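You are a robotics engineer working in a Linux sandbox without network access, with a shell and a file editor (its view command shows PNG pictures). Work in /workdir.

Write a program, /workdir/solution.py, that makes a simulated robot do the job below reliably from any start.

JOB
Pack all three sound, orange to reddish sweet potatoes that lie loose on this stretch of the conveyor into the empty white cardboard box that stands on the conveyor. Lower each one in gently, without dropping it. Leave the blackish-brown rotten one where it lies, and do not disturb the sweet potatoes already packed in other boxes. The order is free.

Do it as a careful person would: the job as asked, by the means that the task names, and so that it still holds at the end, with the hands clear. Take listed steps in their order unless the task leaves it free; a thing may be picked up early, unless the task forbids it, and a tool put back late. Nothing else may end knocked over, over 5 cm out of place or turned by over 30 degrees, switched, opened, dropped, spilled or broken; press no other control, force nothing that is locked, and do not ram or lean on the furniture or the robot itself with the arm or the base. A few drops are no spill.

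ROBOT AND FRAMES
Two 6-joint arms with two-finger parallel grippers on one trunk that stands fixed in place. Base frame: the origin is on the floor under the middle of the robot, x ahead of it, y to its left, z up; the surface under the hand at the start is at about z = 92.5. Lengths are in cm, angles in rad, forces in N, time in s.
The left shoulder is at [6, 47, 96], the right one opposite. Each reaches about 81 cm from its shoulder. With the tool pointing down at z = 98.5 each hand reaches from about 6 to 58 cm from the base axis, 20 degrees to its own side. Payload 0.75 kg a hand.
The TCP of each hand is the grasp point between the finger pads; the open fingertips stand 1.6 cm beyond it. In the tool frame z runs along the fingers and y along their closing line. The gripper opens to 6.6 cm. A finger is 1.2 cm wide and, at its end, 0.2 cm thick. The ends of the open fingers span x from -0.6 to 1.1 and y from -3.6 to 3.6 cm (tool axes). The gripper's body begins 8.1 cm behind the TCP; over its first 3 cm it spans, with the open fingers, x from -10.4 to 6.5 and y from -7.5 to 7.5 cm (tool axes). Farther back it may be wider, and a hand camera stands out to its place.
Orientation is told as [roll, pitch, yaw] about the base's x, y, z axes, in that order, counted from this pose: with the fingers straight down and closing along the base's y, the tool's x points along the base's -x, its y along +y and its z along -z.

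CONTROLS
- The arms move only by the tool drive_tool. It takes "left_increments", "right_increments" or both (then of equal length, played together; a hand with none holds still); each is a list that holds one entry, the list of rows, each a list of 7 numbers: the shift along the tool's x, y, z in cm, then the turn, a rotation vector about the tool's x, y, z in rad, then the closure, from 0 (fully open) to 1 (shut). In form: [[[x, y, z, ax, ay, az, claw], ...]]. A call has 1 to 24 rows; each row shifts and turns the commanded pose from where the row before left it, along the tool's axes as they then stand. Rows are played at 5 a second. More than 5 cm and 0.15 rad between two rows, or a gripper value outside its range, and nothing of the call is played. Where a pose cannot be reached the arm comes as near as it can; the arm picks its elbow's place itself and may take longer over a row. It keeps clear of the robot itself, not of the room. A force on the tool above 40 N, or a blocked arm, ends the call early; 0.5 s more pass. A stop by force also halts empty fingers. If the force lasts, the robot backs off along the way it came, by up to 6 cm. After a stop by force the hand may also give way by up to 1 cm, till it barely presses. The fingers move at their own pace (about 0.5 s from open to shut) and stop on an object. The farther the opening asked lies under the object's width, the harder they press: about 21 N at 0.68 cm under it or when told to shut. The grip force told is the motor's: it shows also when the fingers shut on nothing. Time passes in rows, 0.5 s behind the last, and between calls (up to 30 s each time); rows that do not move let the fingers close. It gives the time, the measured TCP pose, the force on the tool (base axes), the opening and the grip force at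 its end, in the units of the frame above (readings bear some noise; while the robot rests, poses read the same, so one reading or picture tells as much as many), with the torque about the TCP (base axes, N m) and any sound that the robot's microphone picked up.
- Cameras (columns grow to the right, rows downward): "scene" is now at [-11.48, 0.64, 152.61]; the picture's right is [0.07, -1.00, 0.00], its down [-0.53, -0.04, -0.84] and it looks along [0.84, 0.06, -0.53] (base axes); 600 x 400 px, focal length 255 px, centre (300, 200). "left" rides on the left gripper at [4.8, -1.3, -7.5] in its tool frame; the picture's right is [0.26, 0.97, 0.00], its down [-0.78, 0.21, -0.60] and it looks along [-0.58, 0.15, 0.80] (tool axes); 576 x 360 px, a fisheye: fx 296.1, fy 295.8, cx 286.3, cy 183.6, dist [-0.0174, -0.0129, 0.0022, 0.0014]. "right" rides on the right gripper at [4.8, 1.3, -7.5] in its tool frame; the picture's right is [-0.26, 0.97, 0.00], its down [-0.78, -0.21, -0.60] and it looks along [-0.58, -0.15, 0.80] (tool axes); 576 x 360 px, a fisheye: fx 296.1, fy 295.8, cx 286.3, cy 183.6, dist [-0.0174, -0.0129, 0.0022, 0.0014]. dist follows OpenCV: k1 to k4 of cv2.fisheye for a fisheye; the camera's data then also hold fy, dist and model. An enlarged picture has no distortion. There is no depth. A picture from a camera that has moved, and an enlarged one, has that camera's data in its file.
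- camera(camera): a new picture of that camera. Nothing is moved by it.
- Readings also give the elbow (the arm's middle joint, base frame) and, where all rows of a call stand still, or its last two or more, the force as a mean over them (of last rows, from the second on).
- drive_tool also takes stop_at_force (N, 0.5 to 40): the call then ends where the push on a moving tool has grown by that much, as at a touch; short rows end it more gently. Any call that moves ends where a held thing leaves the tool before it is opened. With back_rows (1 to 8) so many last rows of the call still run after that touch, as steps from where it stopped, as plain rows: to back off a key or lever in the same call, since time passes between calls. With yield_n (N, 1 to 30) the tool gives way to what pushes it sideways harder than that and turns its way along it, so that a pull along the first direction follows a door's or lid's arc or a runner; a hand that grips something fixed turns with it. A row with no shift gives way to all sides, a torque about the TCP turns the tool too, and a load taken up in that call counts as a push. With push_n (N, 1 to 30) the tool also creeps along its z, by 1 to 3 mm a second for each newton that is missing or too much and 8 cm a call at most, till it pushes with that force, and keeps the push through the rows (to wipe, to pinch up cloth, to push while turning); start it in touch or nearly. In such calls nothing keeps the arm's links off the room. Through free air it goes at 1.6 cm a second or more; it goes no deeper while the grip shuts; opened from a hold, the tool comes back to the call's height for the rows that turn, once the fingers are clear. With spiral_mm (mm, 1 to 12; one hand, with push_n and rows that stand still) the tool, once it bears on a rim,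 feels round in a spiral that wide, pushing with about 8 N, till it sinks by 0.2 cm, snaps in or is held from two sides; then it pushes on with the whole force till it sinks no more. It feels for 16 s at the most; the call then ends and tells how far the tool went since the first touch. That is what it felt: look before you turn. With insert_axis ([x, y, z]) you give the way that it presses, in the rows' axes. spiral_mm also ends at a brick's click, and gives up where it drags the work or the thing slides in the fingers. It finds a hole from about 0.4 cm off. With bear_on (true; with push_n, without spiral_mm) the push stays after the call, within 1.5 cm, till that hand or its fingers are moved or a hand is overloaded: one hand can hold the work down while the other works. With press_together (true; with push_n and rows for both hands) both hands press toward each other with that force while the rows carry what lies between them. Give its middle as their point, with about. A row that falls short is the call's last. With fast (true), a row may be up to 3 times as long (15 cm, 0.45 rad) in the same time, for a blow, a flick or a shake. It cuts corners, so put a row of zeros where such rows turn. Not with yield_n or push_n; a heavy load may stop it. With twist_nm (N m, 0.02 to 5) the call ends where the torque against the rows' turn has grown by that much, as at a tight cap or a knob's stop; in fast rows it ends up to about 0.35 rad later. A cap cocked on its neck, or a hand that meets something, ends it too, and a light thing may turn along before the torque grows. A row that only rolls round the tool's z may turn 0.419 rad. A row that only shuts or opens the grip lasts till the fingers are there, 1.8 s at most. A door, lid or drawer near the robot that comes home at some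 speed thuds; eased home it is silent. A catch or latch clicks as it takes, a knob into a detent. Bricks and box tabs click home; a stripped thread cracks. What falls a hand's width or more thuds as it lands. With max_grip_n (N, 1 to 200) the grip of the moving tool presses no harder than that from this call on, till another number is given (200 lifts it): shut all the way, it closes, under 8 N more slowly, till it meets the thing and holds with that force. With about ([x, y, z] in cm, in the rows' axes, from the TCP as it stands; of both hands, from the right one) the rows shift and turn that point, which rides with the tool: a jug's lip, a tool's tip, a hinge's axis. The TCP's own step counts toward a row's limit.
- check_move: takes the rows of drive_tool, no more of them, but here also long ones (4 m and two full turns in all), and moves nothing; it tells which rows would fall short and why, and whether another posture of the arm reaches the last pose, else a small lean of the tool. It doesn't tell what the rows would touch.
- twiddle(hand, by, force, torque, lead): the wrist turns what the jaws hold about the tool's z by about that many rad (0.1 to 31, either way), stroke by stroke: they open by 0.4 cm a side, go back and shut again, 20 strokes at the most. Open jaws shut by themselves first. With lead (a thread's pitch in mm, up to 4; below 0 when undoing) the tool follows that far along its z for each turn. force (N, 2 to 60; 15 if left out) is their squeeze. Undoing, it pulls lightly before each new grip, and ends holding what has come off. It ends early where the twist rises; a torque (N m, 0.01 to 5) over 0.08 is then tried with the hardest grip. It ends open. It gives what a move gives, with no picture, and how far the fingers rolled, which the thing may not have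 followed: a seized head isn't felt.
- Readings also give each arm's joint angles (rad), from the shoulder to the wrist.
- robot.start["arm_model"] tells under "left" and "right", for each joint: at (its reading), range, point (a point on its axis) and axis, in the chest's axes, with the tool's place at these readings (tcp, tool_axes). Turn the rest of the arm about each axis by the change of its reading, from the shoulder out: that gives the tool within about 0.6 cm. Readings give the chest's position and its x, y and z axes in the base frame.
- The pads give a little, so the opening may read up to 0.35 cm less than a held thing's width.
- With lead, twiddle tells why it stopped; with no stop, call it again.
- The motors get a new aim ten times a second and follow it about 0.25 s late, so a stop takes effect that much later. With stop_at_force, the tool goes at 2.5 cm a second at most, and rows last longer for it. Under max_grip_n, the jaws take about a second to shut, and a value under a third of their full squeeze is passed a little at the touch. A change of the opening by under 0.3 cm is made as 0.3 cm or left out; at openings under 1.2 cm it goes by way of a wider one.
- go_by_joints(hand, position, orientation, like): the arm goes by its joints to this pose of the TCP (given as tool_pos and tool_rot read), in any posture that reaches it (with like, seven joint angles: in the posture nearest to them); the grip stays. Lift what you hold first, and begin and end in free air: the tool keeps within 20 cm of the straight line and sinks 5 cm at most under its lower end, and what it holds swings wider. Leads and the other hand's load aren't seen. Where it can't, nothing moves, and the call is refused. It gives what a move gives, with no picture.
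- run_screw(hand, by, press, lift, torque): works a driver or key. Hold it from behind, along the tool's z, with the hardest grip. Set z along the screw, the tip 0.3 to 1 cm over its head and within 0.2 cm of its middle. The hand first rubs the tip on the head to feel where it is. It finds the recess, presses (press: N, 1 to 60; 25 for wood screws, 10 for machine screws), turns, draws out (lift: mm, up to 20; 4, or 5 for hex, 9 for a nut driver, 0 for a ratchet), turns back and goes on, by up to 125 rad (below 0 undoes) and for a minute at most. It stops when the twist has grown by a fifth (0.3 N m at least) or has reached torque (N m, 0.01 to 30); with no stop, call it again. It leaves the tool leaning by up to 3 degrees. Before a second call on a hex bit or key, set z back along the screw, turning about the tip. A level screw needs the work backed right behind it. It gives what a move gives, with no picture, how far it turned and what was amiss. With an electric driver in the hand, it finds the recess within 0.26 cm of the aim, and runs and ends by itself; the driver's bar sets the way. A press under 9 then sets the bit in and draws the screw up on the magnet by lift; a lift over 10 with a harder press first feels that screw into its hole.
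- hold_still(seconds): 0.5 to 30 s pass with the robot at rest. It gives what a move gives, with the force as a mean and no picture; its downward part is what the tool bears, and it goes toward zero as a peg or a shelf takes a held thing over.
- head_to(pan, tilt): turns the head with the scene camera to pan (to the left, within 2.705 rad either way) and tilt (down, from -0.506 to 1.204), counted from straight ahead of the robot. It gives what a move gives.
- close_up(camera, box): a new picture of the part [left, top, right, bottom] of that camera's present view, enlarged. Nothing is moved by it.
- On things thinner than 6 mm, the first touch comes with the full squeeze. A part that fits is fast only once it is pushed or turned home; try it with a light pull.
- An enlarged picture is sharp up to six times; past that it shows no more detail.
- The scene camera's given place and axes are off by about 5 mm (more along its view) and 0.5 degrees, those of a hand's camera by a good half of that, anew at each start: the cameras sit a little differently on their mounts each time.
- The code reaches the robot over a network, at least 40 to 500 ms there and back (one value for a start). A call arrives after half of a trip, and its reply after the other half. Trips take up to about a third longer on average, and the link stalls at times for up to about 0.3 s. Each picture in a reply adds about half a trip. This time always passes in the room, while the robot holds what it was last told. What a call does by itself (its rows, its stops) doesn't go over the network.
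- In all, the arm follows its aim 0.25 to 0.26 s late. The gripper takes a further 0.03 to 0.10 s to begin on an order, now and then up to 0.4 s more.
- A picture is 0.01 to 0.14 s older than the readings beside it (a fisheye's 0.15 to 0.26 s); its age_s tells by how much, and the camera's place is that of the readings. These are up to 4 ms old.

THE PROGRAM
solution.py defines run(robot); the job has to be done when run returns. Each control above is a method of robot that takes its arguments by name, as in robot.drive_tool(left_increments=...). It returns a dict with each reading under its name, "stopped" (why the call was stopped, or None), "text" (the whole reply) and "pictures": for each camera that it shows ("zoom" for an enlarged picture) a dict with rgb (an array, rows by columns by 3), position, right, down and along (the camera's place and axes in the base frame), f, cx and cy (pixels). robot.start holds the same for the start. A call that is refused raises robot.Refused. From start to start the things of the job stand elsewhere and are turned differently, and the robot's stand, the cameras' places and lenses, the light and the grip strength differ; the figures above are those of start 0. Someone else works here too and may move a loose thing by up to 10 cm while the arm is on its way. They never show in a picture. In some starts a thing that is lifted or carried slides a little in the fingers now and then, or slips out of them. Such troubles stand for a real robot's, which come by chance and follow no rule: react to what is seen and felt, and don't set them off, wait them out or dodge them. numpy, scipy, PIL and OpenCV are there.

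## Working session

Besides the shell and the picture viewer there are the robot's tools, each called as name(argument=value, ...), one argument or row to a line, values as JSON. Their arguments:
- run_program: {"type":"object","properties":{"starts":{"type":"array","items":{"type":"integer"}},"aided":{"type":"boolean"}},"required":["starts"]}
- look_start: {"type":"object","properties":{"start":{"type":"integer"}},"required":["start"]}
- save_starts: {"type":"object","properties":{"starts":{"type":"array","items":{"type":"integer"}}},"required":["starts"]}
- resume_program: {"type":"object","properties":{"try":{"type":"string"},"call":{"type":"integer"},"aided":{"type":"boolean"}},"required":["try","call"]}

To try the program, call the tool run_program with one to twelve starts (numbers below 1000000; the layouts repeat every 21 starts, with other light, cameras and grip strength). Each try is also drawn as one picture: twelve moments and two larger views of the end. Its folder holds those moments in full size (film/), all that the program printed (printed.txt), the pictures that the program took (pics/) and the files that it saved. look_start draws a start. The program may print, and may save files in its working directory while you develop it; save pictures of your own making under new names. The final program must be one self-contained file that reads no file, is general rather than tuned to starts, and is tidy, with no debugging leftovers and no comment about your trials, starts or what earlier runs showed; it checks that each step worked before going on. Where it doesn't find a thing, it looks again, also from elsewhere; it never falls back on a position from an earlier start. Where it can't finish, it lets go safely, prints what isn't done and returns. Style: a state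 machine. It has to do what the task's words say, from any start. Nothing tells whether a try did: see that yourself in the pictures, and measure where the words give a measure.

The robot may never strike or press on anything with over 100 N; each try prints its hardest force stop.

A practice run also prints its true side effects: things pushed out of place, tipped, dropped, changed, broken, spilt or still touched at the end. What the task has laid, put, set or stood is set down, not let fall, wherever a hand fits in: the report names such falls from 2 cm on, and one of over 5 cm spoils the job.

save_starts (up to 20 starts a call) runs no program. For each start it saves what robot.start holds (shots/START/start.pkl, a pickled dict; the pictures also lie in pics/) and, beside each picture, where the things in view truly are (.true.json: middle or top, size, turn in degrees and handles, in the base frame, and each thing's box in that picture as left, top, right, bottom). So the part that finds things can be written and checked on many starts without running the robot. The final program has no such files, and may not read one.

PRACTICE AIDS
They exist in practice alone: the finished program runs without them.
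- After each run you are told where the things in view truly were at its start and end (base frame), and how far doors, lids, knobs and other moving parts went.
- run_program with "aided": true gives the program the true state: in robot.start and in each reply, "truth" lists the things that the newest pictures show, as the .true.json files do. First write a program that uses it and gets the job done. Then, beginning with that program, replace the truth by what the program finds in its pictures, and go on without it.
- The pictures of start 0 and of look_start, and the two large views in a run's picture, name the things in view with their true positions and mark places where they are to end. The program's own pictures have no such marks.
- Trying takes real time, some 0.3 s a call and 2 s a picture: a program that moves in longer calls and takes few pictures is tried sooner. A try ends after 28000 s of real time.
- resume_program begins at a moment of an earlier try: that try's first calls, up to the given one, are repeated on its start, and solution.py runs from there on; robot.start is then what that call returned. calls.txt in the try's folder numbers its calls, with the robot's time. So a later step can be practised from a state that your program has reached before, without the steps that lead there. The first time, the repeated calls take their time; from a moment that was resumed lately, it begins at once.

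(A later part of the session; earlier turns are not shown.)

run_program(
  starts=[312,313,314,315,316,317,318,319,320,52001,640117,987654],
)

```text
start 312: the program ran to its end; ended at 148 s after 100 calls; force stops 0; side effects: none; picture: runs/024_start312/film.png
truly, at the start (base frame, cm): sweet potato middle [49.4, -32.9, 94.1], turned -109.0 degrees; empty sweet potato box middle [48.2, 0.0, 100.3], turned 90.0 degrees; sweet potato middle [39.2, 29.5, 94.4], turned -80.0 degrees; sweet potato middle [52.8, 29.6, 94.4], turned 131.0 degrees; rotten sweet potato middle [84.1, 38.3, 94.1], turned 131.0 degrees
truly, at the end (base frame, cm): sweet potato middle [46.5, -8.7, 95.1], turned -134.0 degrees; empty sweet potato box middle [48.2, 0.0, 100.3], turned 90.0 degrees; sweet potato middle [52.9, 8.5, 95.7], turned 133.0 degrees; sweet potato middle [45.3, 8.6, 95.4], turned 153.0 degrees; rotten sweet potato middle [84.1, 38.3, 94.1], turned 131.0 degrees
All 3 sound sweet potatoes are in the box.

start 313: the program ran to its end; ended at 146 s after 97 calls; force stops 0; side effects: none; picture: runs/024_start313/film.png
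truly, at the start (base frame, cm): sweet potato middle [46.3, -33.5, 94.1], turned 53.0 degrees; empty sweet potato box middle [48.2, 0.0, 100.3], turned 90.0 degrees; sweet potato middle [38.8, 26.5, 94.4], turned 76.0 degrees; sweet potato middle [52.8, 29.6, 94.4], turned 131.0 degrees; rotten sweet potato middle [78.8, 25.5, 94.1], turned -121.0 degrees
truly, at the end (base frame, cm): sweet potato middle [47.2, -9.1, 95.2], turned 43.0 degrees; empty sweet potato box middle [48.2, 0.0, 100.3], turned 90.0 degrees; sweet potato middle [45.8, 8.3, 95.4], turned -41.0 degrees; sweet potato middle [53.4, 7.6, 95.8], turned -34.0 degrees; rotten sweet potato middle [78.8, 25.5, 94.1], turned -121.0 degrees
All 3 sound sweet potatoes are in the box.

start 314: the program ran to its end; ended at 149 s after 101 calls; force stops 0; side effects: none; picture: runs/024_start314/film.png
truly, at the start (base frame, cm): sweet potato middle [47.0, -35.5, 94.1], turned 116.0 degrees; empty sweet potato box middle [48.2, -5.0, 100.3], turned 90.0 degrees; sweet potato middle [38.7, 25.8, 94.4], turned 4.0 degrees; sweet potato middle [52.8, 24.6, 94.4], turned 131.0 degrees; rotten sweet potato middle [87.2, 26.0, 94.1], turned 176.0 degrees
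truly, at the end (base frame, cm): sweet potato middle [44.9, -13.8, 95.1], turned -137.0 degrees; empty sweet potato box middle [48.2, -4.9, 100.3], turned 90.0 degrees; sweet potato middle [45.5, 2.3, 95.3], turned -48.0 degrees; sweet potato middle [53.7, -0.9, 95.8], turned 156.0 degrees; rotten sweet potato middle [87.2, 26.0, 94.1], turned 176.0 degrees
All 3 sound sweet potatoes are in the box.

start 315: the program ran to its end; ended at 159 s after 99 calls; force stops 0; side effects: none; picture: runs/024_start315/film.png
truly, at the start (base frame, cm): sweet potato middle [42.1, -30.3, 94.1], turned 120.0 degrees; empty sweet potato box middle [48.2, 0.0, 100.3], turned 90.0 degrees; sweet potato middle [40.5, 39.4, 94.4], turned -62.0 degrees; sweet potato middle [52.8, 29.6, 94.4], turned 131.0 degrees; rotten sweet potato middle [83.2, 39.4, 94.1], turned -88.0 degrees
truly, at the end (base frame, cm): sweet potato middle [45.5, -8.9, 95.1], turned -133.0 degrees; empty sweet potato box middle [48.2, 0.0, 100.3], turned 90.0 degrees; sweet potato middle [45.8, 9.0, 95.4], turned -48.0 degrees; sweet potato middle [53.4, 4.9, 95.8], turned -148.0 degrees; rotten sweet potato middle [83.2, 39.4, 94.1], turned -88.0 degrees
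All 3 sound sweet potatoes are in the box.

start 316: the program ran to its end; ended at 193 s after 102 calls; force stops 0; side effects: none; picture: runs/024_start316/film.png
truly, at the start (base frame, cm): sweet potato middle [54.2, -34.5, 94.1], turned 92.0 degrees; empty sweet potato box middle [48.2, 0.0, 100.3], turned 90.0 degrees; sweet potato middle [50.0, 38.4, 94.4], turned 1.0 degrees; sweet potato middle [52.8, 29.6, 94.4], turned 131.0 degrees
truly, at the end (base frame, cm): sweet potato middle [46.2, -8.0, 95.1], turned 42.0 degrees; empty sweet potato box middle [48.2, 0.0, 100.3], turned 90.0 degrees; sweet potato middle [45.5, 8.0, 95.3], turned -47.0 degrees; sweet potato middle [53.7, 5.0, 95.8], turned -41.0 degrees; rotten sweet potato middle [69.6, 18.9, 94.1], turned -11.0 degrees
All 3 sound sweet potatoes are in the box.

start 317: the program ran to its end; ended at 139 s after 98 calls; force stops 0; side effects: none; picture: runs/024_start317/film.png
truly, at the start (base frame, cm): sweet potato middle [46.0, -31.0, 94.1], turned -4.0 degrees; empty sweet potato box middle [48.2, 0.0, 100.3], turned 90.0 degrees; sweet potato middle [36.2, 35.4, 94.4], turned 68.0 degrees; sweet potato middle [52.8, 29.6, 94.4], turned 131.0 degrees; rotten sweet potato middle [76.8, 28.1, 94.1], turned 161.0 degrees
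truly, at the end (base frame, cm): sweet potato middle [46.3, -8.3, 95.1], turned 46.0 degrees; empty sweet potato box middle [48.2, 0.0, 100.3], turned 90.0 degrees; sweet potato middle [49.8, 9.0, 95.5], turned 132.0 degrees; sweet potato middle [43.3, 8.7, 95.3], turned -48.0 degrees; rotten sweet potato middle [76.8, 28.1, 94.1], turned 161.0 degrees
All 3 sound sweet potatoes are in the box.

start 318: the program ran to its end; ended at 162 s after 98 calls; force stops 0; side effects: none; picture: runs/024_start318/film.png
truly, at the start (base frame, cm): sweet potato middle [41.4, -36.4, 94.1], turned 172.0 degrees; empty sweet potato box middle [48.2, 0.0, 100.3], turned 90.0 degrees; sweet potato middle [40.1, 42.0, 94.4], turned 137.0 degrees; sweet potato middle [52.8, 29.6, 94.4], turned 131.0 degrees; rotten sweet potato middle [67.0, 28.4, 94.1], turned -54.0 degrees
truly, at the end (base frame, cm): sweet potato middle [46.6, -10.1, 95.1], turned -134.0 degrees; empty sweet potato box middle [48.2, 0.0, 100.3], turned 90.0 degrees; sweet potato middle [46.6, 9.9, 95.4], turned 121.0 degrees; sweet potato middle [54.3, 4.4, 95.8], turned 169.0 degrees; rotten sweet potato middle [67.0, 28.4, 94.1], turned -54.0 degrees
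All 3 sound sweet potatoes are in the box.

start 319: the program ran to its end; ended at 135 s after 97 calls; force stops 0; side effects: none; picture: runs/024_start319/film.png
truly, at the start (base frame, cm): sweet potato middle [43.4, -38.4, 94.1], turned 24.0 degrees; empty sweet potato box middle [48.2, 0.0, 100.3], turned 90.0 degrees; sweet potato middle [46.6, 42.5, 94.4], turned -42.0 degrees; sweet potato middle [52.8, 29.6, 94.4], turned 131.0 degrees; rotten sweet potato middle [87.5, 25.3, 94.1], turned 107.0 degrees
truly, at the end (base frame, cm): sweet potato middle [45.5, -6.8, 95.1], turned 44.0 degrees; empty sweet potato box middle [48.2, 0.0, 100.3], turned 90.0 degrees; sweet potato middle [53.1, 5.6, 95.7], turned -66.0 degrees; sweet potato middle [45.3, 8.8, 95.4], turned -46.0 degrees; rotten sweet potato middle [87.5, 25.3, 94.1], turned 107.0 degrees
All 3 sound sweet potatoes are in the box.

start 320: the program ran to its end; ended at 147 s after 102 calls; force stops 0; side effects: none; picture: runs/024_start320/film.png
truly, at the start (base frame, cm): sweet potato middle [40.8, -48.7, 94.1], turned -70.0 degrees; empty sweet potato box middle [48.2, -5.0, 100.3], turned 90.0 degrees; sweet potato middle [40.0, 20.8, 94.4], turned -139.0 degrees; sweet potato middle [52.8, 24.6, 94.4], turned 131.0 degrees; rotten sweet potato middle [70.6, 34.1, 94.1], turned -21.0 degrees
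truly, at the end (base frame, cm): sweet potato middle [46.3, -13.5, 95.1], turned 46.0 degrees; empty sweet potato box middle [48.2, -5.0, 100.3], turned 90.0 degrees; sweet potato middle [53.1, 1.0, 95.7], turned 136.0 degrees; sweet potato middle [45.8, 1.6, 95.4], turned -41.0 degrees; rotten sweet potato middle [70.6, 34.1, 94.1], turned -21.0 degrees
All 3 sound sweet potatoes are in the box.

start 52001: the program ran to its end; ended at 193 s after 100 calls; force stops 0; side effects: none; picture: runs/024_start52001/film.png
truly, at the start (base frame, cm): sweet potato middle [40.8, -48.7, 94.1], turned -70.0 degrees; empty sweet potato box middle [48.2, -5.0, 100.3], turned 90.0 degrees; sweet potato middle [40.0, 20.8, 94.4], turned -139.0 degrees; sweet potato middle [52.8, 24.6, 94.4], turned 131.0 degrees; rotten sweet potato middle [70.6, 34.1, 94.1], turned -21.0 degrees
truly, at the end (base frame, cm): sweet potato middle [46.1, -12.6, 95.1], turned 46.0 degrees; empty sweet potato box middle [48.2, -5.0, 100.3], turned 90.0 degrees; sweet potato middle [53.6, -4.2, 95.7], turned -33.0 degrees; sweet potato middle [45.7, 2.1, 95.4], turned -41.0 degrees; rotten sweet potato middle [70.6, 34.1, 94.1], turned -21.0 degrees
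All 3 sound sweet potatoes are in the box.

start 640117: the program ran to its end; ended at 171 s after 97 calls; force stops 0; side effects: none; picture: runs/024_start640117/film.png
truly, at the start (base frame, cm): sweet potato middle [39.0, -34.2, 94.1], turned -161.0 degrees; empty sweet potato box middle [43.2, 0.0, 100.3], turned 90.0 degrees; sweet potato middle [34.4, 36.3, 94.4], turned 112.0 degrees; sweet potato middle [47.8, 29.6, 94.4], turned 131.0 degrees
truly, at the end (base frame, cm): sweet potato middle [42.3, -9.6, 95.2], turned -134.0 degrees; empty sweet potato box middle [43.2, 0.0, 100.3], turned 90.0 degrees; sweet potato middle [37.4, 3.2, 95.2], turned 178.0 degrees; sweet potato middle [44.5, 8.5, 95.6], turned -88.0 degrees; rotten sweet potato middle [74.8, 20.6, 94.1], turned -167.0 degrees
All 3 sound sweet potatoes are in the box.

start 987654: the program ran to its end; ended at 142 s after 94 calls; force stops 0; side effects: none; picture: runs/024_start987654/film.png
truly, at the start (base frame, cm): sweet potato middle [41.4, -36.4, 94.1], turned 172.0 degrees; empty sweet potato box middle [48.2, 0.0, 100.3], turned 90.0 degrees; sweet potato middle [40.1, 42.0, 94.4], turned 137.0 degrees; sweet potato middle [52.8, 29.6, 94.4], turned 131.0 degrees; rotten sweet potato middle [67.0, 28.4, 94.1], turned -54.0 degrees
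truly, at the end (base frame, cm): sweet potato middle [46.2, -10.3, 95.1], turned -134.0 degrees; empty sweet potato box middle [48.2, 0.0, 100.3], turned 90.0 degrees; sweet potato middle [45.7, 9.8, 95.3], turned 136.0 degrees; sweet potato middle [54.1, 7.5, 95.8], turned -42.0 degrees; rotten sweet potato middle [67.0, 28.4, 94.1], turned -54.0 degrees
All 3 sound sweet potatoes are in the box.
```

run_program(
  starts=[7001,7002,7003,7004,7005,7006,7007,7008,7009,7010,7011,7012],
)

```text
start 7001: the program ran to its end; ended at 139 s after 99 calls; force stops 0; side effects: none; picture: runs/025_start7001/film.png
truly, at the start (base frame, cm): sweet potato middle [40.8, -39.4, 94.1], turned -43.0 degrees; empty sweet potato box middle [48.2, 0.0, 100.3], turned 90.0 degrees; sweet potato middle [37.9, 37.5, 94.4], turned 101.0 degrees; sweet potato middle [52.8, 29.6, 94.4], turned 131.0 degrees; rotten sweet potato middle [75.7, 35.2, 94.1], turned 28.0 degrees
truly, at the end (base frame, cm): sweet potato middle [46.2, -8.7, 95.1], turned 44.0 degrees; empty sweet potato box middle [48.2, 0.0, 100.3], turned 90.0 degrees; sweet potato middle [51.5, 8.2, 95.6], turned 134.0 degrees; sweet potato middle [44.0, 9.1, 95.3], turned -47.0 degrees; rotten sweet potato middle [75.7, 35.2, 94.1], turned 28.0 degrees
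All 3 sound sweet potatoes are in the box.

start 7002: the program ran to its end; ended at 170 s after 104 calls; force stops 0; side effects: none; picture: runs/025_start7002/film.png
truly, at the start (base frame, cm): sweet potato middle [43.2, -36.8, 94.1], turned -166.0 degrees; empty sweet potato box middle [43.2, 5.0, 100.3], turned 90.0 degrees; sweet potato middle [34.2, 31.4, 94.4], turned 110.0 degrees; sweet potato middle [47.8, 34.6, 94.4], turned 131.0 degrees; rotten sweet potato middle [72.8, 41.4, 94.1], turned -128.0 degrees
truly, at the end (base frame, cm): sweet potato middle [40.5, -3.5, 95.1], turned -137.0 degrees; empty sweet potato box middle [43.2, 5.0, 100.3], turned 90.0 degrees; sweet potato middle [45.3, 12.9, 95.6], turned 178.0 degrees; sweet potato middle [37.8, 13.2, 95.3], turned 123.0 degrees; rotten sweet potato middle [72.8, 41.4, 94.1], turned -128.0 degrees
All 3 sound sweet potatoes are in the box.

start 7003: the program ran to its end; ended at 137 s after 96 calls; force stops 0; side effects: none; picture: runs/025_start7003/film.png
truly, at the start (base frame, cm): sweet potato middle [57.7, -29.2, 94.1], turned -104.0 degrees; empty sweet potato box middle [53.2, 5.0, 100.3], turned 90.0 degrees; sweet potato middle [44.4, 35.5, 94.4], turned -78.0 degrees; sweet potato middle [57.8, 34.6, 94.4], turned 131.0 degrees
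truly, at the end (base frame, cm): sweet potato middle [48.8, -3.8, 95.0], turned -136.0 degrees; empty sweet potato box middle [53.2, 5.0, 100.3], turned 90.0 degrees; sweet potato middle [48.3, 13.5, 95.2], turned 134.0 degrees; sweet potato middle [55.9, 12.1, 95.7], turned 125.0 degrees
All 3 sound sweet potatoes are in the box.

start 7004: the program ran to its end; ended at 156 s after 103 calls; force stops 0; side effects: none; picture: runs/025_start7004/film.png
truly, at the start (base frame, cm): sweet potato middle [47.7, -35.1, 94.1], turned -9.0 degrees; empty sweet potato box middle [53.2, 0.0, 100.3], turned 90.0 degrees; sweet potato middle [48.0, 38.0, 94.4], turned 117.0 degrees; sweet potato middle [57.8, 29.6, 94.4], turned 131.0 degrees; rotten sweet potato middle [92.7, 22.1, 94.1], turned 16.0 degrees
truly, at the end (base frame, cm): sweet potato middle [53.1, -5.3, 95.2], turned 3.0 degrees; empty sweet potato box middle [53.2, -0.4, 100.3], turned 90.0 degrees; sweet potato middle [51.0, 8.4, 95.4], turned 138.0 degrees; sweet potato middle [60.7, 4.3, 95.9], turned 164.0 degrees; rotten sweet potato middle [92.7, 22.1, 94.1], turned 16.0 degrees
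All 3 sound sweet potatoes are in the box.

start 7005: the program ran to its end; ended at 131 s after 94 calls; force stops 0; side effects: none; picture: runs/025_start7005/film.png
truly, at the start (base frame, cm): sweet potato middle [50.4, -42.4, 94.1], turned 146.0 degrees; empty sweet potato box middle [48.2, -5.0, 100.3], turned 90.0 degrees; sweet potato middle [38.9, 36.4, 94.4], turned -35.0 degrees; sweet potato middle [52.8, 24.6, 94.4], turned 131.0 degrees; rotten sweet potato middle [74.7, 17.8, 94.1], turned -67.0 degrees
truly, at the end (base frame, cm): sweet potato middle [45.5, -14.9, 95.1], turned -133.0 degrees; empty sweet potato box middle [48.2, -5.0, 100.3], turned 90.0 degrees; sweet potato middle [46.9, 3.3, 95.4], turned -46.0 degrees; sweet potato middle [53.5, 2.6, 95.8], turned 137.0 degrees; rotten sweet potato middle [74.7, 17.8, 94.1], turned -67.0 degrees
All 3 sound sweet potatoes are in the box.

start 7006: the program ran to its end; ended at 155 s after 101 calls; force stops 0; side effects: none; picture: runs/025_start7006/film.png
truly, at the start (base frame, cm): sweet potato middle [37.7, -23.5, 94.1], turned 17.0 degrees; empty sweet potato box middle [43.2, 5.0, 100.3], turned 90.0 degrees; sweet potato middle [39.0, 43.8, 94.4], turned -6.0 degrees; sweet potato middle [47.8, 34.6, 94.4], turned 131.0 degrees; rotten sweet potato middle [67.7, 38.6, 94.1], turned -23.0 degrees
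truly, at the end (base frame, cm): sweet potato middle [43.9, -4.4, 95.2], turned 45.0 degrees; empty sweet potato box middle [43.2, 5.0, 100.3], turned 90.0 degrees; sweet potato middle [47.3, 12.1, 95.7], turned -137.0 degrees; sweet potato middle [38.7, 12.3, 95.3], turned 122.0 degrees; rotten sweet potato middle [67.7, 38.6, 94.1], turned -23.0 degrees
All 3 sound sweet potatoes are in the box.

start 7007: the program ran to its end; ended at 139 s after 101 calls; force stops 0; side effects: none; picture: runs/025_start7007/film.png
truly, at the start (base frame, cm): sweet potato middle [47.6, -34.8, 94.1], turned 102.0 degrees; empty sweet potato box middle [48.2, 0.0, 100.3], turned 90.0 degrees; sweet potato middle [39.1, 41.2, 94.4], turned 13.0 degrees; sweet potato middle [52.8, 29.6, 94.4], turned 131.0 degrees
truly, at the end (base frame, cm): sweet potato middle [46.3, -7.5, 95.1], turned 44.0 degrees; empty sweet potato box middle [48.2, 0.0, 100.3], turned 90.0 degrees; sweet potato middle [54.4, 5.2, 95.8], turned -49.0 degrees; sweet potato middle [44.8, 9.9, 95.4], turned 126.0 degrees; rotten sweet potato middle [79.1, 17.6, 94.1], turned 158.0 degrees
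All 3 sound sweet potatoes are in the box.

start 7008: the program ran to its end; ended at 163 s after 99 calls; force stops 0; side effects: none; picture: runs/025_start7008/film.png
truly, at the start (base frame, cm): sweet potato middle [42.8, -42.5, 94.1], turned -109.0 degrees; empty sweet potato box middle [43.2, -5.0, 100.3], turned 90.0 degrees; sweet potato middle [35.7, 35.3, 94.4], turned 56.0 degrees; sweet potato middle [47.8, 24.6, 94.4], turned 131.0 degrees; rotten sweet potato middle [83.6, 22.3, 94.1], turned 63.0 degrees
truly, at the end (base frame, cm): sweet potato middle [41.3, -14.7, 95.1], turned -136.0 degrees; empty sweet potato box middle [43.0, -4.8, 100.3], turned 90.0 degrees; sweet potato middle [43.0, 2.3, 95.5], turned -44.0 degrees; sweet potato middle [50.9, 0.7, 95.9], turned -43.0 degrees; rotten sweet potato middle [83.6, 22.3, 94.1], turned 63.0 degrees
All 3 sound sweet potatoes are in the box.

start 7009: the program ran to its end; ended at 157 s after 97 calls; force stops 0; side effects: none; picture: runs/025_start7009/film.png
truly, at the start (base frame, cm): sweet potato middle [39.0, -34.2, 94.1], turned -161.0 degrees; empty sweet potato box middle [43.2, 0.0, 100.3], turned 90.0 degrees; sweet potato middle [34.4, 36.3, 94.4], turned 112.0 degrees; sweet potato middle [47.8, 29.6, 94.4], turned 131.0 degrees
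truly, at the end (base frame, cm): sweet potato middle [42.7, -9.4, 95.2], turned -134.0 degrees; empty sweet potato box middle [43.2, 0.0, 100.3], turned 90.0 degrees; sweet potato middle [37.6, 3.0, 95.2], turned 178.0 degrees; sweet potato middle [43.3, 8.7, 95.5], turned -59.0 degrees; rotten sweet potato middle [74.8, 20.6, 94.1], turned -167.0 degrees
All 3 sound sweet potatoes are in the box.

start 7010: the program ran to its end; ended at 137 s after 99 calls; force stops 0; side effects: none; picture: runs/025_start7010/film.png
truly, at the start (base frame, cm): sweet potato middle [51.6, -34.6, 94.1], turned 82.0 degrees; empty sweet potato box middle [48.2, 5.0, 100.3], turned 90.0 degrees; sweet potato middle [38.2, 36.3, 94.4], turned -77.0 degrees; sweet potato middle [52.8, 34.6, 94.4], turned 131.0 degrees
truly, at the end (base frame, cm): sweet potato middle [46.3, -2.1, 95.1], turned 48.0 degrees; empty sweet potato box middle [48.2, 5.0, 100.3], turned 90.0 degrees; sweet potato middle [44.9, 13.7, 95.3], turned 129.0 degrees; sweet potato middle [54.4, 12.1, 95.8], turned 123.0 degrees
All 3 sound sweet potatoes are in the box.

start 7011: the program ran to its end; ended at 147 s after 96 calls; force stops 0; side effects: none; picture: runs/025_start7011/film.png
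truly, at the start (base frame, cm): sweet potato middle [49.4, -32.9, 94.1], turned -109.0 degrees; empty sweet potato box middle [48.2, 0.0, 100.3], turned 90.0 degrees; sweet potato middle [39.2, 29.5, 94.4], turned -80.0 degrees; sweet potato middle [52.8, 29.6, 94.4], turned 131.0 degrees; rotten sweet potato middle [84.1, 38.3, 94.1], turned 131.0 degrees
truly, at the end (base frame, cm): sweet potato middle [46.0, -9.9, 95.1], turned -134.0 degrees; empty sweet potato box middle [48.2, 0.0, 100.3], turned 90.0 degrees; sweet potato middle [53.1, 5.6, 95.7], turned 135.0 degrees; sweet potato middle [46.2, 8.3, 95.4], turned -41.0 degrees; rotten sweet potato middle [84.1, 38.3, 94.1], turned 131.0 degrees
All 3 sound sweet potatoes are in the box.

start 7012: the program ran to its end; ended at 136 s after 96 calls; force stops 0; side effects: none; picture: runs/025_start7012/film.png
truly, at the start (base frame, cm): sweet potato middle [46.3, -33.5, 94.1], turned 53.0 degrees; empty sweet potato box middle [48.2, 0.0, 100.3], turned 90.0 degrees; sweet potato middle [38.8, 26.5, 94.4], turned 76.0 degrees; sweet potato middle [52.8, 29.6, 94.4], turned 131.0 degrees; rotten sweet potato middle [78.8, 25.5, 94.1], turned -121.0 degrees
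truly, at the end (base frame, cm): sweet potato middle [46.1, -9.3, 95.1], turned 42.0 degrees; empty sweet potato box middle [48.2, 0.0, 100.3], turned 90.0 degrees; sweet potato middle [46.0, 8.0, 95.4], turned -84.0 degrees; sweet potato middle [54.1, 6.2, 95.8], turned 145.0 degrees; rotten sweet potato middle [78.8, 25.5, 94.1], turned -121.0 degrees
All 3 sound sweet potatoes are in the box.
```

run_program(
  starts=[7013,7014,7015,7016,7017,7018,7019,7020,7021,123457,456789,808080],
)

```text
start 7013: the program ran to its end; ended at 164 s after 94 calls; force stops 0; side effects: none; picture: runs/026_start7013/film.png
truly, at the start (base frame, cm): sweet potato middle [47.0, -35.5, 94.1], turned 116.0 degrees; empty sweet potato box middle [48.2, -5.0, 100.3], turned 90.0 degrees; sweet potato middle [38.7, 25.8, 94.4], turned 4.0 degrees; sweet potato middle [52.8, 24.6, 94.4], turned 131.0 degrees; rotten sweet potato middle [87.2, 26.0, 94.1], turned 176.0 degrees
truly, at the end (base frame, cm): sweet potato middle [45.8, -13.8, 95.1], turned -137.0 degrees; empty sweet potato box middle [48.2, -5.0, 100.3], turned 90.0 degrees; sweet potato middle [52.9, -2.4, 95.7], turned -61.0 degrees; sweet potato middle [44.2, 5.2, 95.3], turned 134.0 degrees; rotten sweet potato middle [87.2, 26.0, 94.1], turned 176.0 degrees
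All 3 sound sweet potatoes are in the box.

start 7014: the program ran to its end; ended at 152 s after 96 calls; force stops 0; side effects: none; picture: runs/026_start7014/film.png
truly, at the start (base frame, cm): sweet potato middle [42.1, -30.3, 94.1], turned 120.0 degrees; empty sweet potato box middle [48.2, 0.0, 100.3], turned 90.0 degrees; sweet potato middle [40.5, 39.4, 94.4], turned -62.0 degrees; sweet potato middle [52.8, 29.6, 94.4], turned 131.0 degrees; rotten sweet potato middle [83.2, 39.4, 94.1], turned -88.0 degrees
truly, at the end (base frame, cm): sweet potato middle [46.0, -8.9, 95.1], turned -133.0 degrees; empty sweet potato box middle [48.2, 0.0, 100.3], turned 90.0 degrees; sweet potato middle [46.5, 9.0, 95.4], turned -47.0 degrees; sweet potato middle [54.9, 8.8, 95.8], turned 136.0 degrees; rotten sweet potato middle [83.2, 39.4, 94.1], turned -88.0 degrees
All 3 sound sweet potatoes are in the box.

start 7015: the program ran to its end; ended at 146 s after 103 calls; force stops 0; side effects: none; picture: runs/026_start7015/film.png
truly, at the start (base frame, cm): sweet potato middle [54.2, -34.5, 94.1], turned 92.0 degrees; empty sweet potato box middle [48.2, 0.0, 100.3], turned 90.0 degrees; sweet potato middle [50.0, 38.4, 94.4], turned 1.0 degrees; sweet potato middle [52.8, 29.6, 94.4], turned 131.0 degrees
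truly, at the end (base frame, cm): sweet potato middle [45.4, -8.1, 95.1], turned 40.0 degrees; empty sweet potato box middle [48.2, 0.0, 100.3], turned 90.0 degrees; sweet potato middle [45.2, 7.6, 95.3], turned -47.0 degrees; sweet potato middle [52.8, 4.8, 95.7], turned -42.0 degrees; rotten sweet potato middle [69.6, 18.9, 94.1], turned -11.0 degrees
All 3 sound sweet potatoes are in the box.

start 7016: the program ran to its end; ended at 179 s after 112 calls; force stops 0; side effects: none; picture: runs/026_start7016/film.png
truly, at the start (base frame, cm): sweet potato middle [46.0, -31.0, 94.1], turned -4.0 degrees; empty sweet potato box middle [48.2, 0.0, 100.3], turned 90.0 degrees; sweet potato middle [36.2, 35.4, 94.4], turned 68.0 degrees; sweet potato middle [52.8, 29.6, 94.4], turned 131.0 degrees; rotten sweet potato middle [76.8, 28.1, 94.1], turned 161.0 degrees
truly, at the end (base frame, cm): sweet potato middle [45.8, -7.6, 95.1], turned 47.0 degrees; empty sweet potato box middle [48.2, 0.0, 100.3], turned 90.0 degrees; sweet potato middle [45.5, 9.0, 95.3], turned 126.0 degrees; sweet potato middle [52.9, 8.6, 95.7], turned 134.0 degrees; rotten sweet potato middle [76.8, 28.1, 94.1], turned 161.0 degrees
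All 3 sound sweet potatoes are in the box.

start 7017: the program ran to its end; ended at 140 s after 96 calls; force stops 0; side effects: none; picture: runs/026_start7017/film.png
truly, at the start (base frame, cm): sweet potato middle [41.4, -36.4, 94.1], turned 172.0 degrees; empty sweet potato box middle [48.2, 0.0, 100.3], turned 90.0 degrees; sweet potato middle [40.1, 42.0, 94.4], turned 137.0 degrees; sweet potato middle [52.8, 29.6, 94.4], turned 131.0 degrees; rotten sweet potato middle [67.0, 28.4, 94.1], turned -54.0 degrees
truly, at the end (base frame, cm): sweet potato middle [45.8, -9.6, 95.1], turned -133.0 degrees; empty sweet potato box middle [48.2, 0.0, 100.3], turned 90.0 degrees; sweet potato middle [43.7, 10.4, 95.3], turned 136.0 degrees; sweet potato middle [52.9, 6.3, 95.7], turned 167.0 degrees; rotten sweet potato middle [67.0, 28.4, 94.1], turned -54.0 degrees
All 3 sound sweet potatoes are in the box.

start 7018: the program ran to its end; ended at 148 s after 95 calls; force stops 0; side effects: none; picture: runs/026_start7018/film.png
truly, at the start (base frame, cm): sweet potato middle [43.4, -38.4, 94.1], turned 24.0 degrees; empty sweet potato box middle [48.2, 0.0, 100.3], turned 90.0 degrees; sweet potato middle [46.6, 42.5, 94.4], turned -42.0 degrees; sweet potato middle [52.8, 29.6, 94.4], turned 131.0 degrees; rotten sweet potato middle [87.5, 25.3, 94.1], turned 107.0 degrees
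truly, at the end (base frame, cm): sweet potato middle [46.9, -7.0, 95.1], turned 59.0 degrees; empty sweet potato box middle [48.2, 0.0, 100.3], turned 90.0 degrees; sweet potato middle [46.6, 8.8, 95.4], turned -49.0 degrees; sweet potato middle [55.2, 5.8, 95.8], turned 164.0 degrees; rotten sweet potato middle [87.5, 25.3, 94.1], turned 107.0 degrees
All 3 sound sweet potatoes are in the box.

start 7019: the program ran to its end; ended at 180 s after 100 calls; force stops 0; side effects: none; picture: runs/026_start7019/film.png
truly, at the start (base frame, cm): sweet potato middle [40.8, -48.7, 94.1], turned -70.0 degrees; empty sweet potato box middle [48.2, -5.0, 100.3], turned 90.0 degrees; sweet potato middle [40.0, 20.8, 94.4], turned -139.0 degrees; sweet potato middle [52.8, 24.6, 94.4], turned 131.0 degrees; rotten sweet potato middle [70.6, 34.1, 94.1], turned -21.0 degrees
truly, at the end (base frame, cm): sweet potato middle [46.6, -12.3, 95.1], turned 46.0 degrees; empty sweet potato box middle [48.2, -5.0, 100.3], turned 90.0 degrees; sweet potato middle [47.3, 1.3, 95.4], turned -144.0 degrees; sweet potato middle [54.9, 1.1, 95.9], turned 167.0 degrees; rotten sweet potato middle [70.6, 34.1, 94.1], turned -21.0 degrees
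All 3 sound sweet potatoes are in the box.

start 7020: the program ran to its end; ended at 160 s after 99 calls; force stops 0; side effects: none; picture: runs/026_start7020/film.png
truly, at the start (base frame, cm): sweet potato middle [45.2, -34.4, 94.1], turned -117.0 degrees; empty sweet potato box middle [48.2, -5.0, 100.3], turned 90.0 degrees; sweet potato middle [47.1, 37.0, 94.4], turned 110.0 degrees; sweet potato middle [52.8, 24.6, 94.4], turned 131.0 degrees; rotten sweet potato middle [81.0, 25.3, 94.1], turned -82.0 degrees
truly, at the end (base frame, cm): sweet potato middle [45.5, -11.6, 95.1], turned -136.0 degrees; empty sweet potato box middle [48.2, -4.9, 100.3], turned 90.0 degrees; sweet potato middle [44.4, 3.4, 95.3], turned 133.0 degrees; sweet potato middle [53.8, 1.0, 95.9], turned 168.0 degrees; rotten sweet potato middle [81.0, 25.3, 94.1], turned -82.0 degrees
All 3 sound sweet potatoes are in the box.

start 7021: the program ran to its end; ended at 150 s after 99 calls; force stops 0; side effects: none; picture: runs/026_start7021/film.png
truly, at the start (base frame, cm): sweet potato middle [41.9, -29.8, 94.1], turned -142.0 degrees; empty sweet potato box middle [48.2, 0.0, 100.3], turned 90.0 degrees; sweet potato middle [42.8, 30.0, 94.4], turned -95.0 degrees; sweet potato middle [52.8, 29.6, 94.4], turned 131.0 degrees
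truly, at the end (base frame, cm): sweet potato middle [45.4, -7.1, 95.1], turned -134.0 degrees; empty sweet potato box middle [48.2, 0.0, 100.3], turned 90.0 degrees; sweet potato middle [52.8, 9.0, 95.7], turned 130.0 degrees; sweet potato middle [44.3, 9.6, 95.3], turned -46.0 degrees; rotten sweet potato middle [71.0, 17.5, 94.1], turned 163.0 degrees
All 3 sound sweet potatoes are in the box.

start 123457: the program ran to its end; ended at 147 s after 97 calls; force stops 0; side effects: none; picture: runs/026_start123457/film.png
truly, at the start (base frame, cm): sweet potato middle [46.3, -33.5, 94.1], turned 53.0 degrees; empty sweet potato box middle [48.2, 0.0, 100.3], turned 90.0 degrees; sweet potato middle [38.8, 26.5, 94.4], turned 76.0 degrees; sweet potato middle [52.8, 29.6, 94.4], turned 131.0 degrees; rotten sweet potato middle [78.8, 25.5, 94.1], turned -121.0 degrees
truly, at the end (base frame, cm): sweet potato middle [45.5, -8.6, 95.1], turned 44.0 degrees; empty sweet potato box middle [48.2, 0.0, 100.3], turned 90.0 degrees; sweet potato middle [52.4, 7.0, 95.7], turned 165.0 degrees; sweet potato middle [44.1, 10.0, 95.3], turned -39.0 degrees; rotten sweet potato middle [78.8, 25.5, 94.1], turned -121.0 degrees
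All 3 sound sweet potatoes are in the box.

start 456789: the program ran to its end; ended at 157 s after 95 calls; force stops 0; side effects: none; picture: runs/026_start456789/film.png
truly, at the start (base frame, cm): sweet potato middle [49.4, -32.9, 94.1], turned -109.0 degrees; empty sweet potato box middle [48.2, 0.0, 100.3], turned 90.0 degrees; sweet potato middle [39.2, 29.5, 94.4], turned -80.0 degrees; sweet potato middle [52.8, 29.6, 94.4], turned 131.0 degrees; rotten sweet potato middle [84.1, 38.3, 94.1], turned 131.0 degrees
truly, at the end (base frame, cm): sweet potato middle [46.7, -9.0, 95.1], turned -135.0 degrees; empty sweet potato box middle [48.2, 0.0, 100.3], turned 90.0 degrees; sweet potato middle [45.7, 9.9, 95.3], turned 119.0 degrees; sweet potato middle [53.4, 7.1, 95.8], turned 137.0 degrees; rotten sweet potato middle [84.1, 38.3, 94.1], turned 131.0 degrees
All 3 sound sweet potatoes are in the box.

start 808080: the program ran to its end; ended at 147 s after 99 calls; force stops 0; side effects: none; picture: runs/026_start808080/film.png
truly, at the start (base frame, cm): sweet potato middle [42.1, -30.3, 94.1], turned 120.0 degrees; empty sweet potato box middle [48.2, 0.0, 100.3], turned 90.0 degrees; sweet potato middle [40.5, 39.4, 94.4], turned -62.0 degrees; sweet potato middle [52.8, 29.6, 94.4], turned 131.0 degrees; rotten sweet potato middle [83.2, 39.4, 94.1], turned -88.0 degrees
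truly, at the end (base frame, cm): sweet potato middle [46.3, -8.5, 95.1], turned -133.0 degrees; empty sweet potato box middle [48.2, 0.0, 100.3], turned 90.0 degrees; sweet potato middle [46.3, 9.2, 95.4], turned -47.0 degrees; sweet potato middle [53.9, 7.6, 95.8], turned -44.0 degrees; rotten sweet potato middle [83.2, 39.4, 94.1], turned -88.0 degrees
All 3 sound sweet potatoes are in the box.
```

View /workdir/runs/026_start7016/film.png

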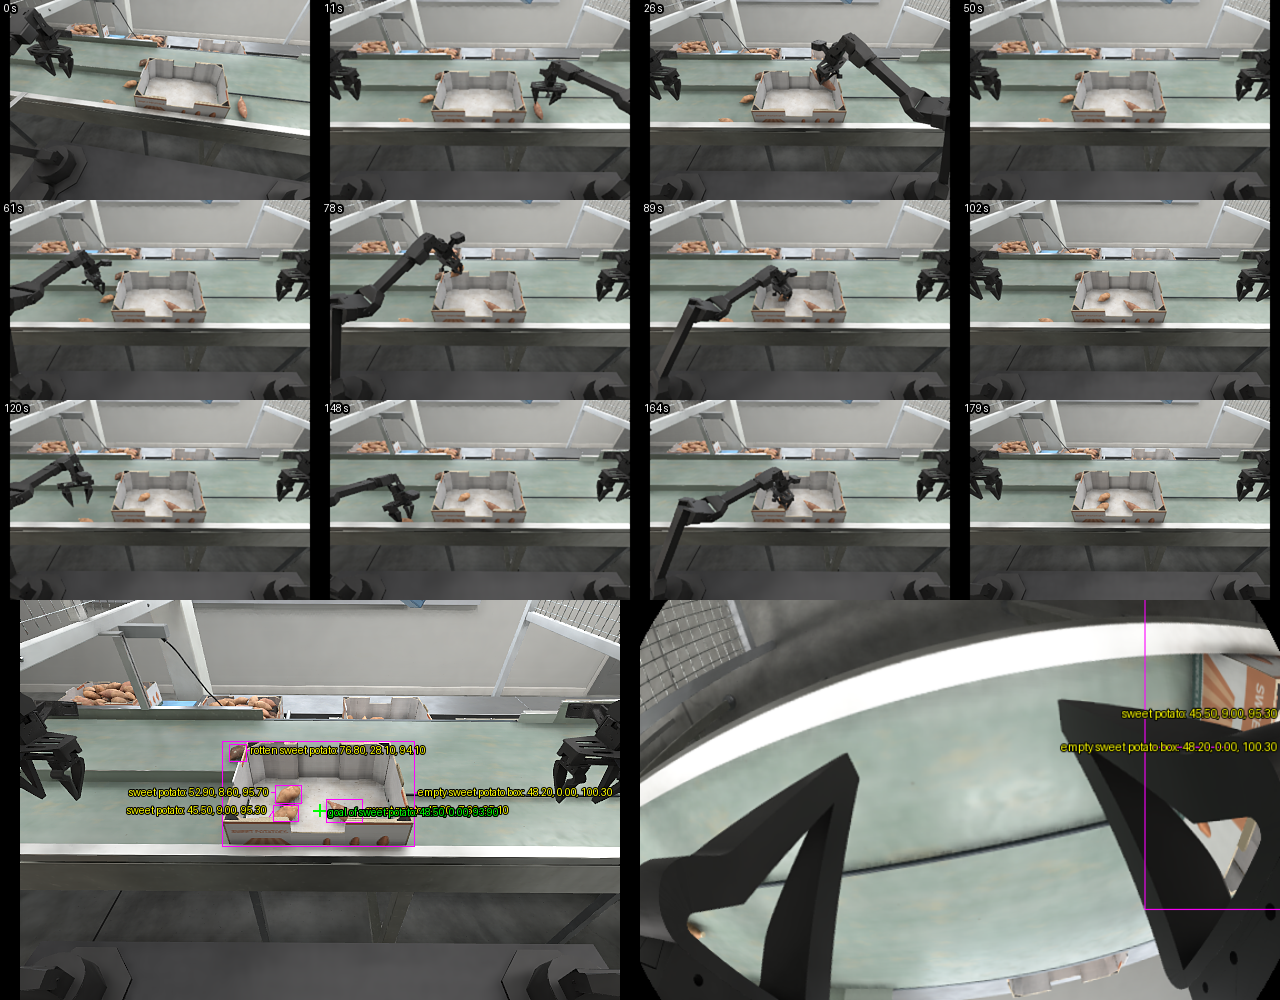

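```bash
cd /workdir; cmp solution.py runs/026_start808080/solution.py && echo same; grep -nE "open\(|pickle|truth|_log|FAULT|import " solution.py; cat runs/02[456]_*/printed.txt | sort | uniq -c
```

```text
same
8:import copy
9:import enum
10:import itertools
11:from dataclasses import dataclass, replace
13:import cv2
14:import numpy as np
15:from scipy import ndimage
16:from scipy.optimize import least_squares
17:from scipy.spatial.transform import Rotation
     36 All 3 sound sweet potatoes are in the box.
```

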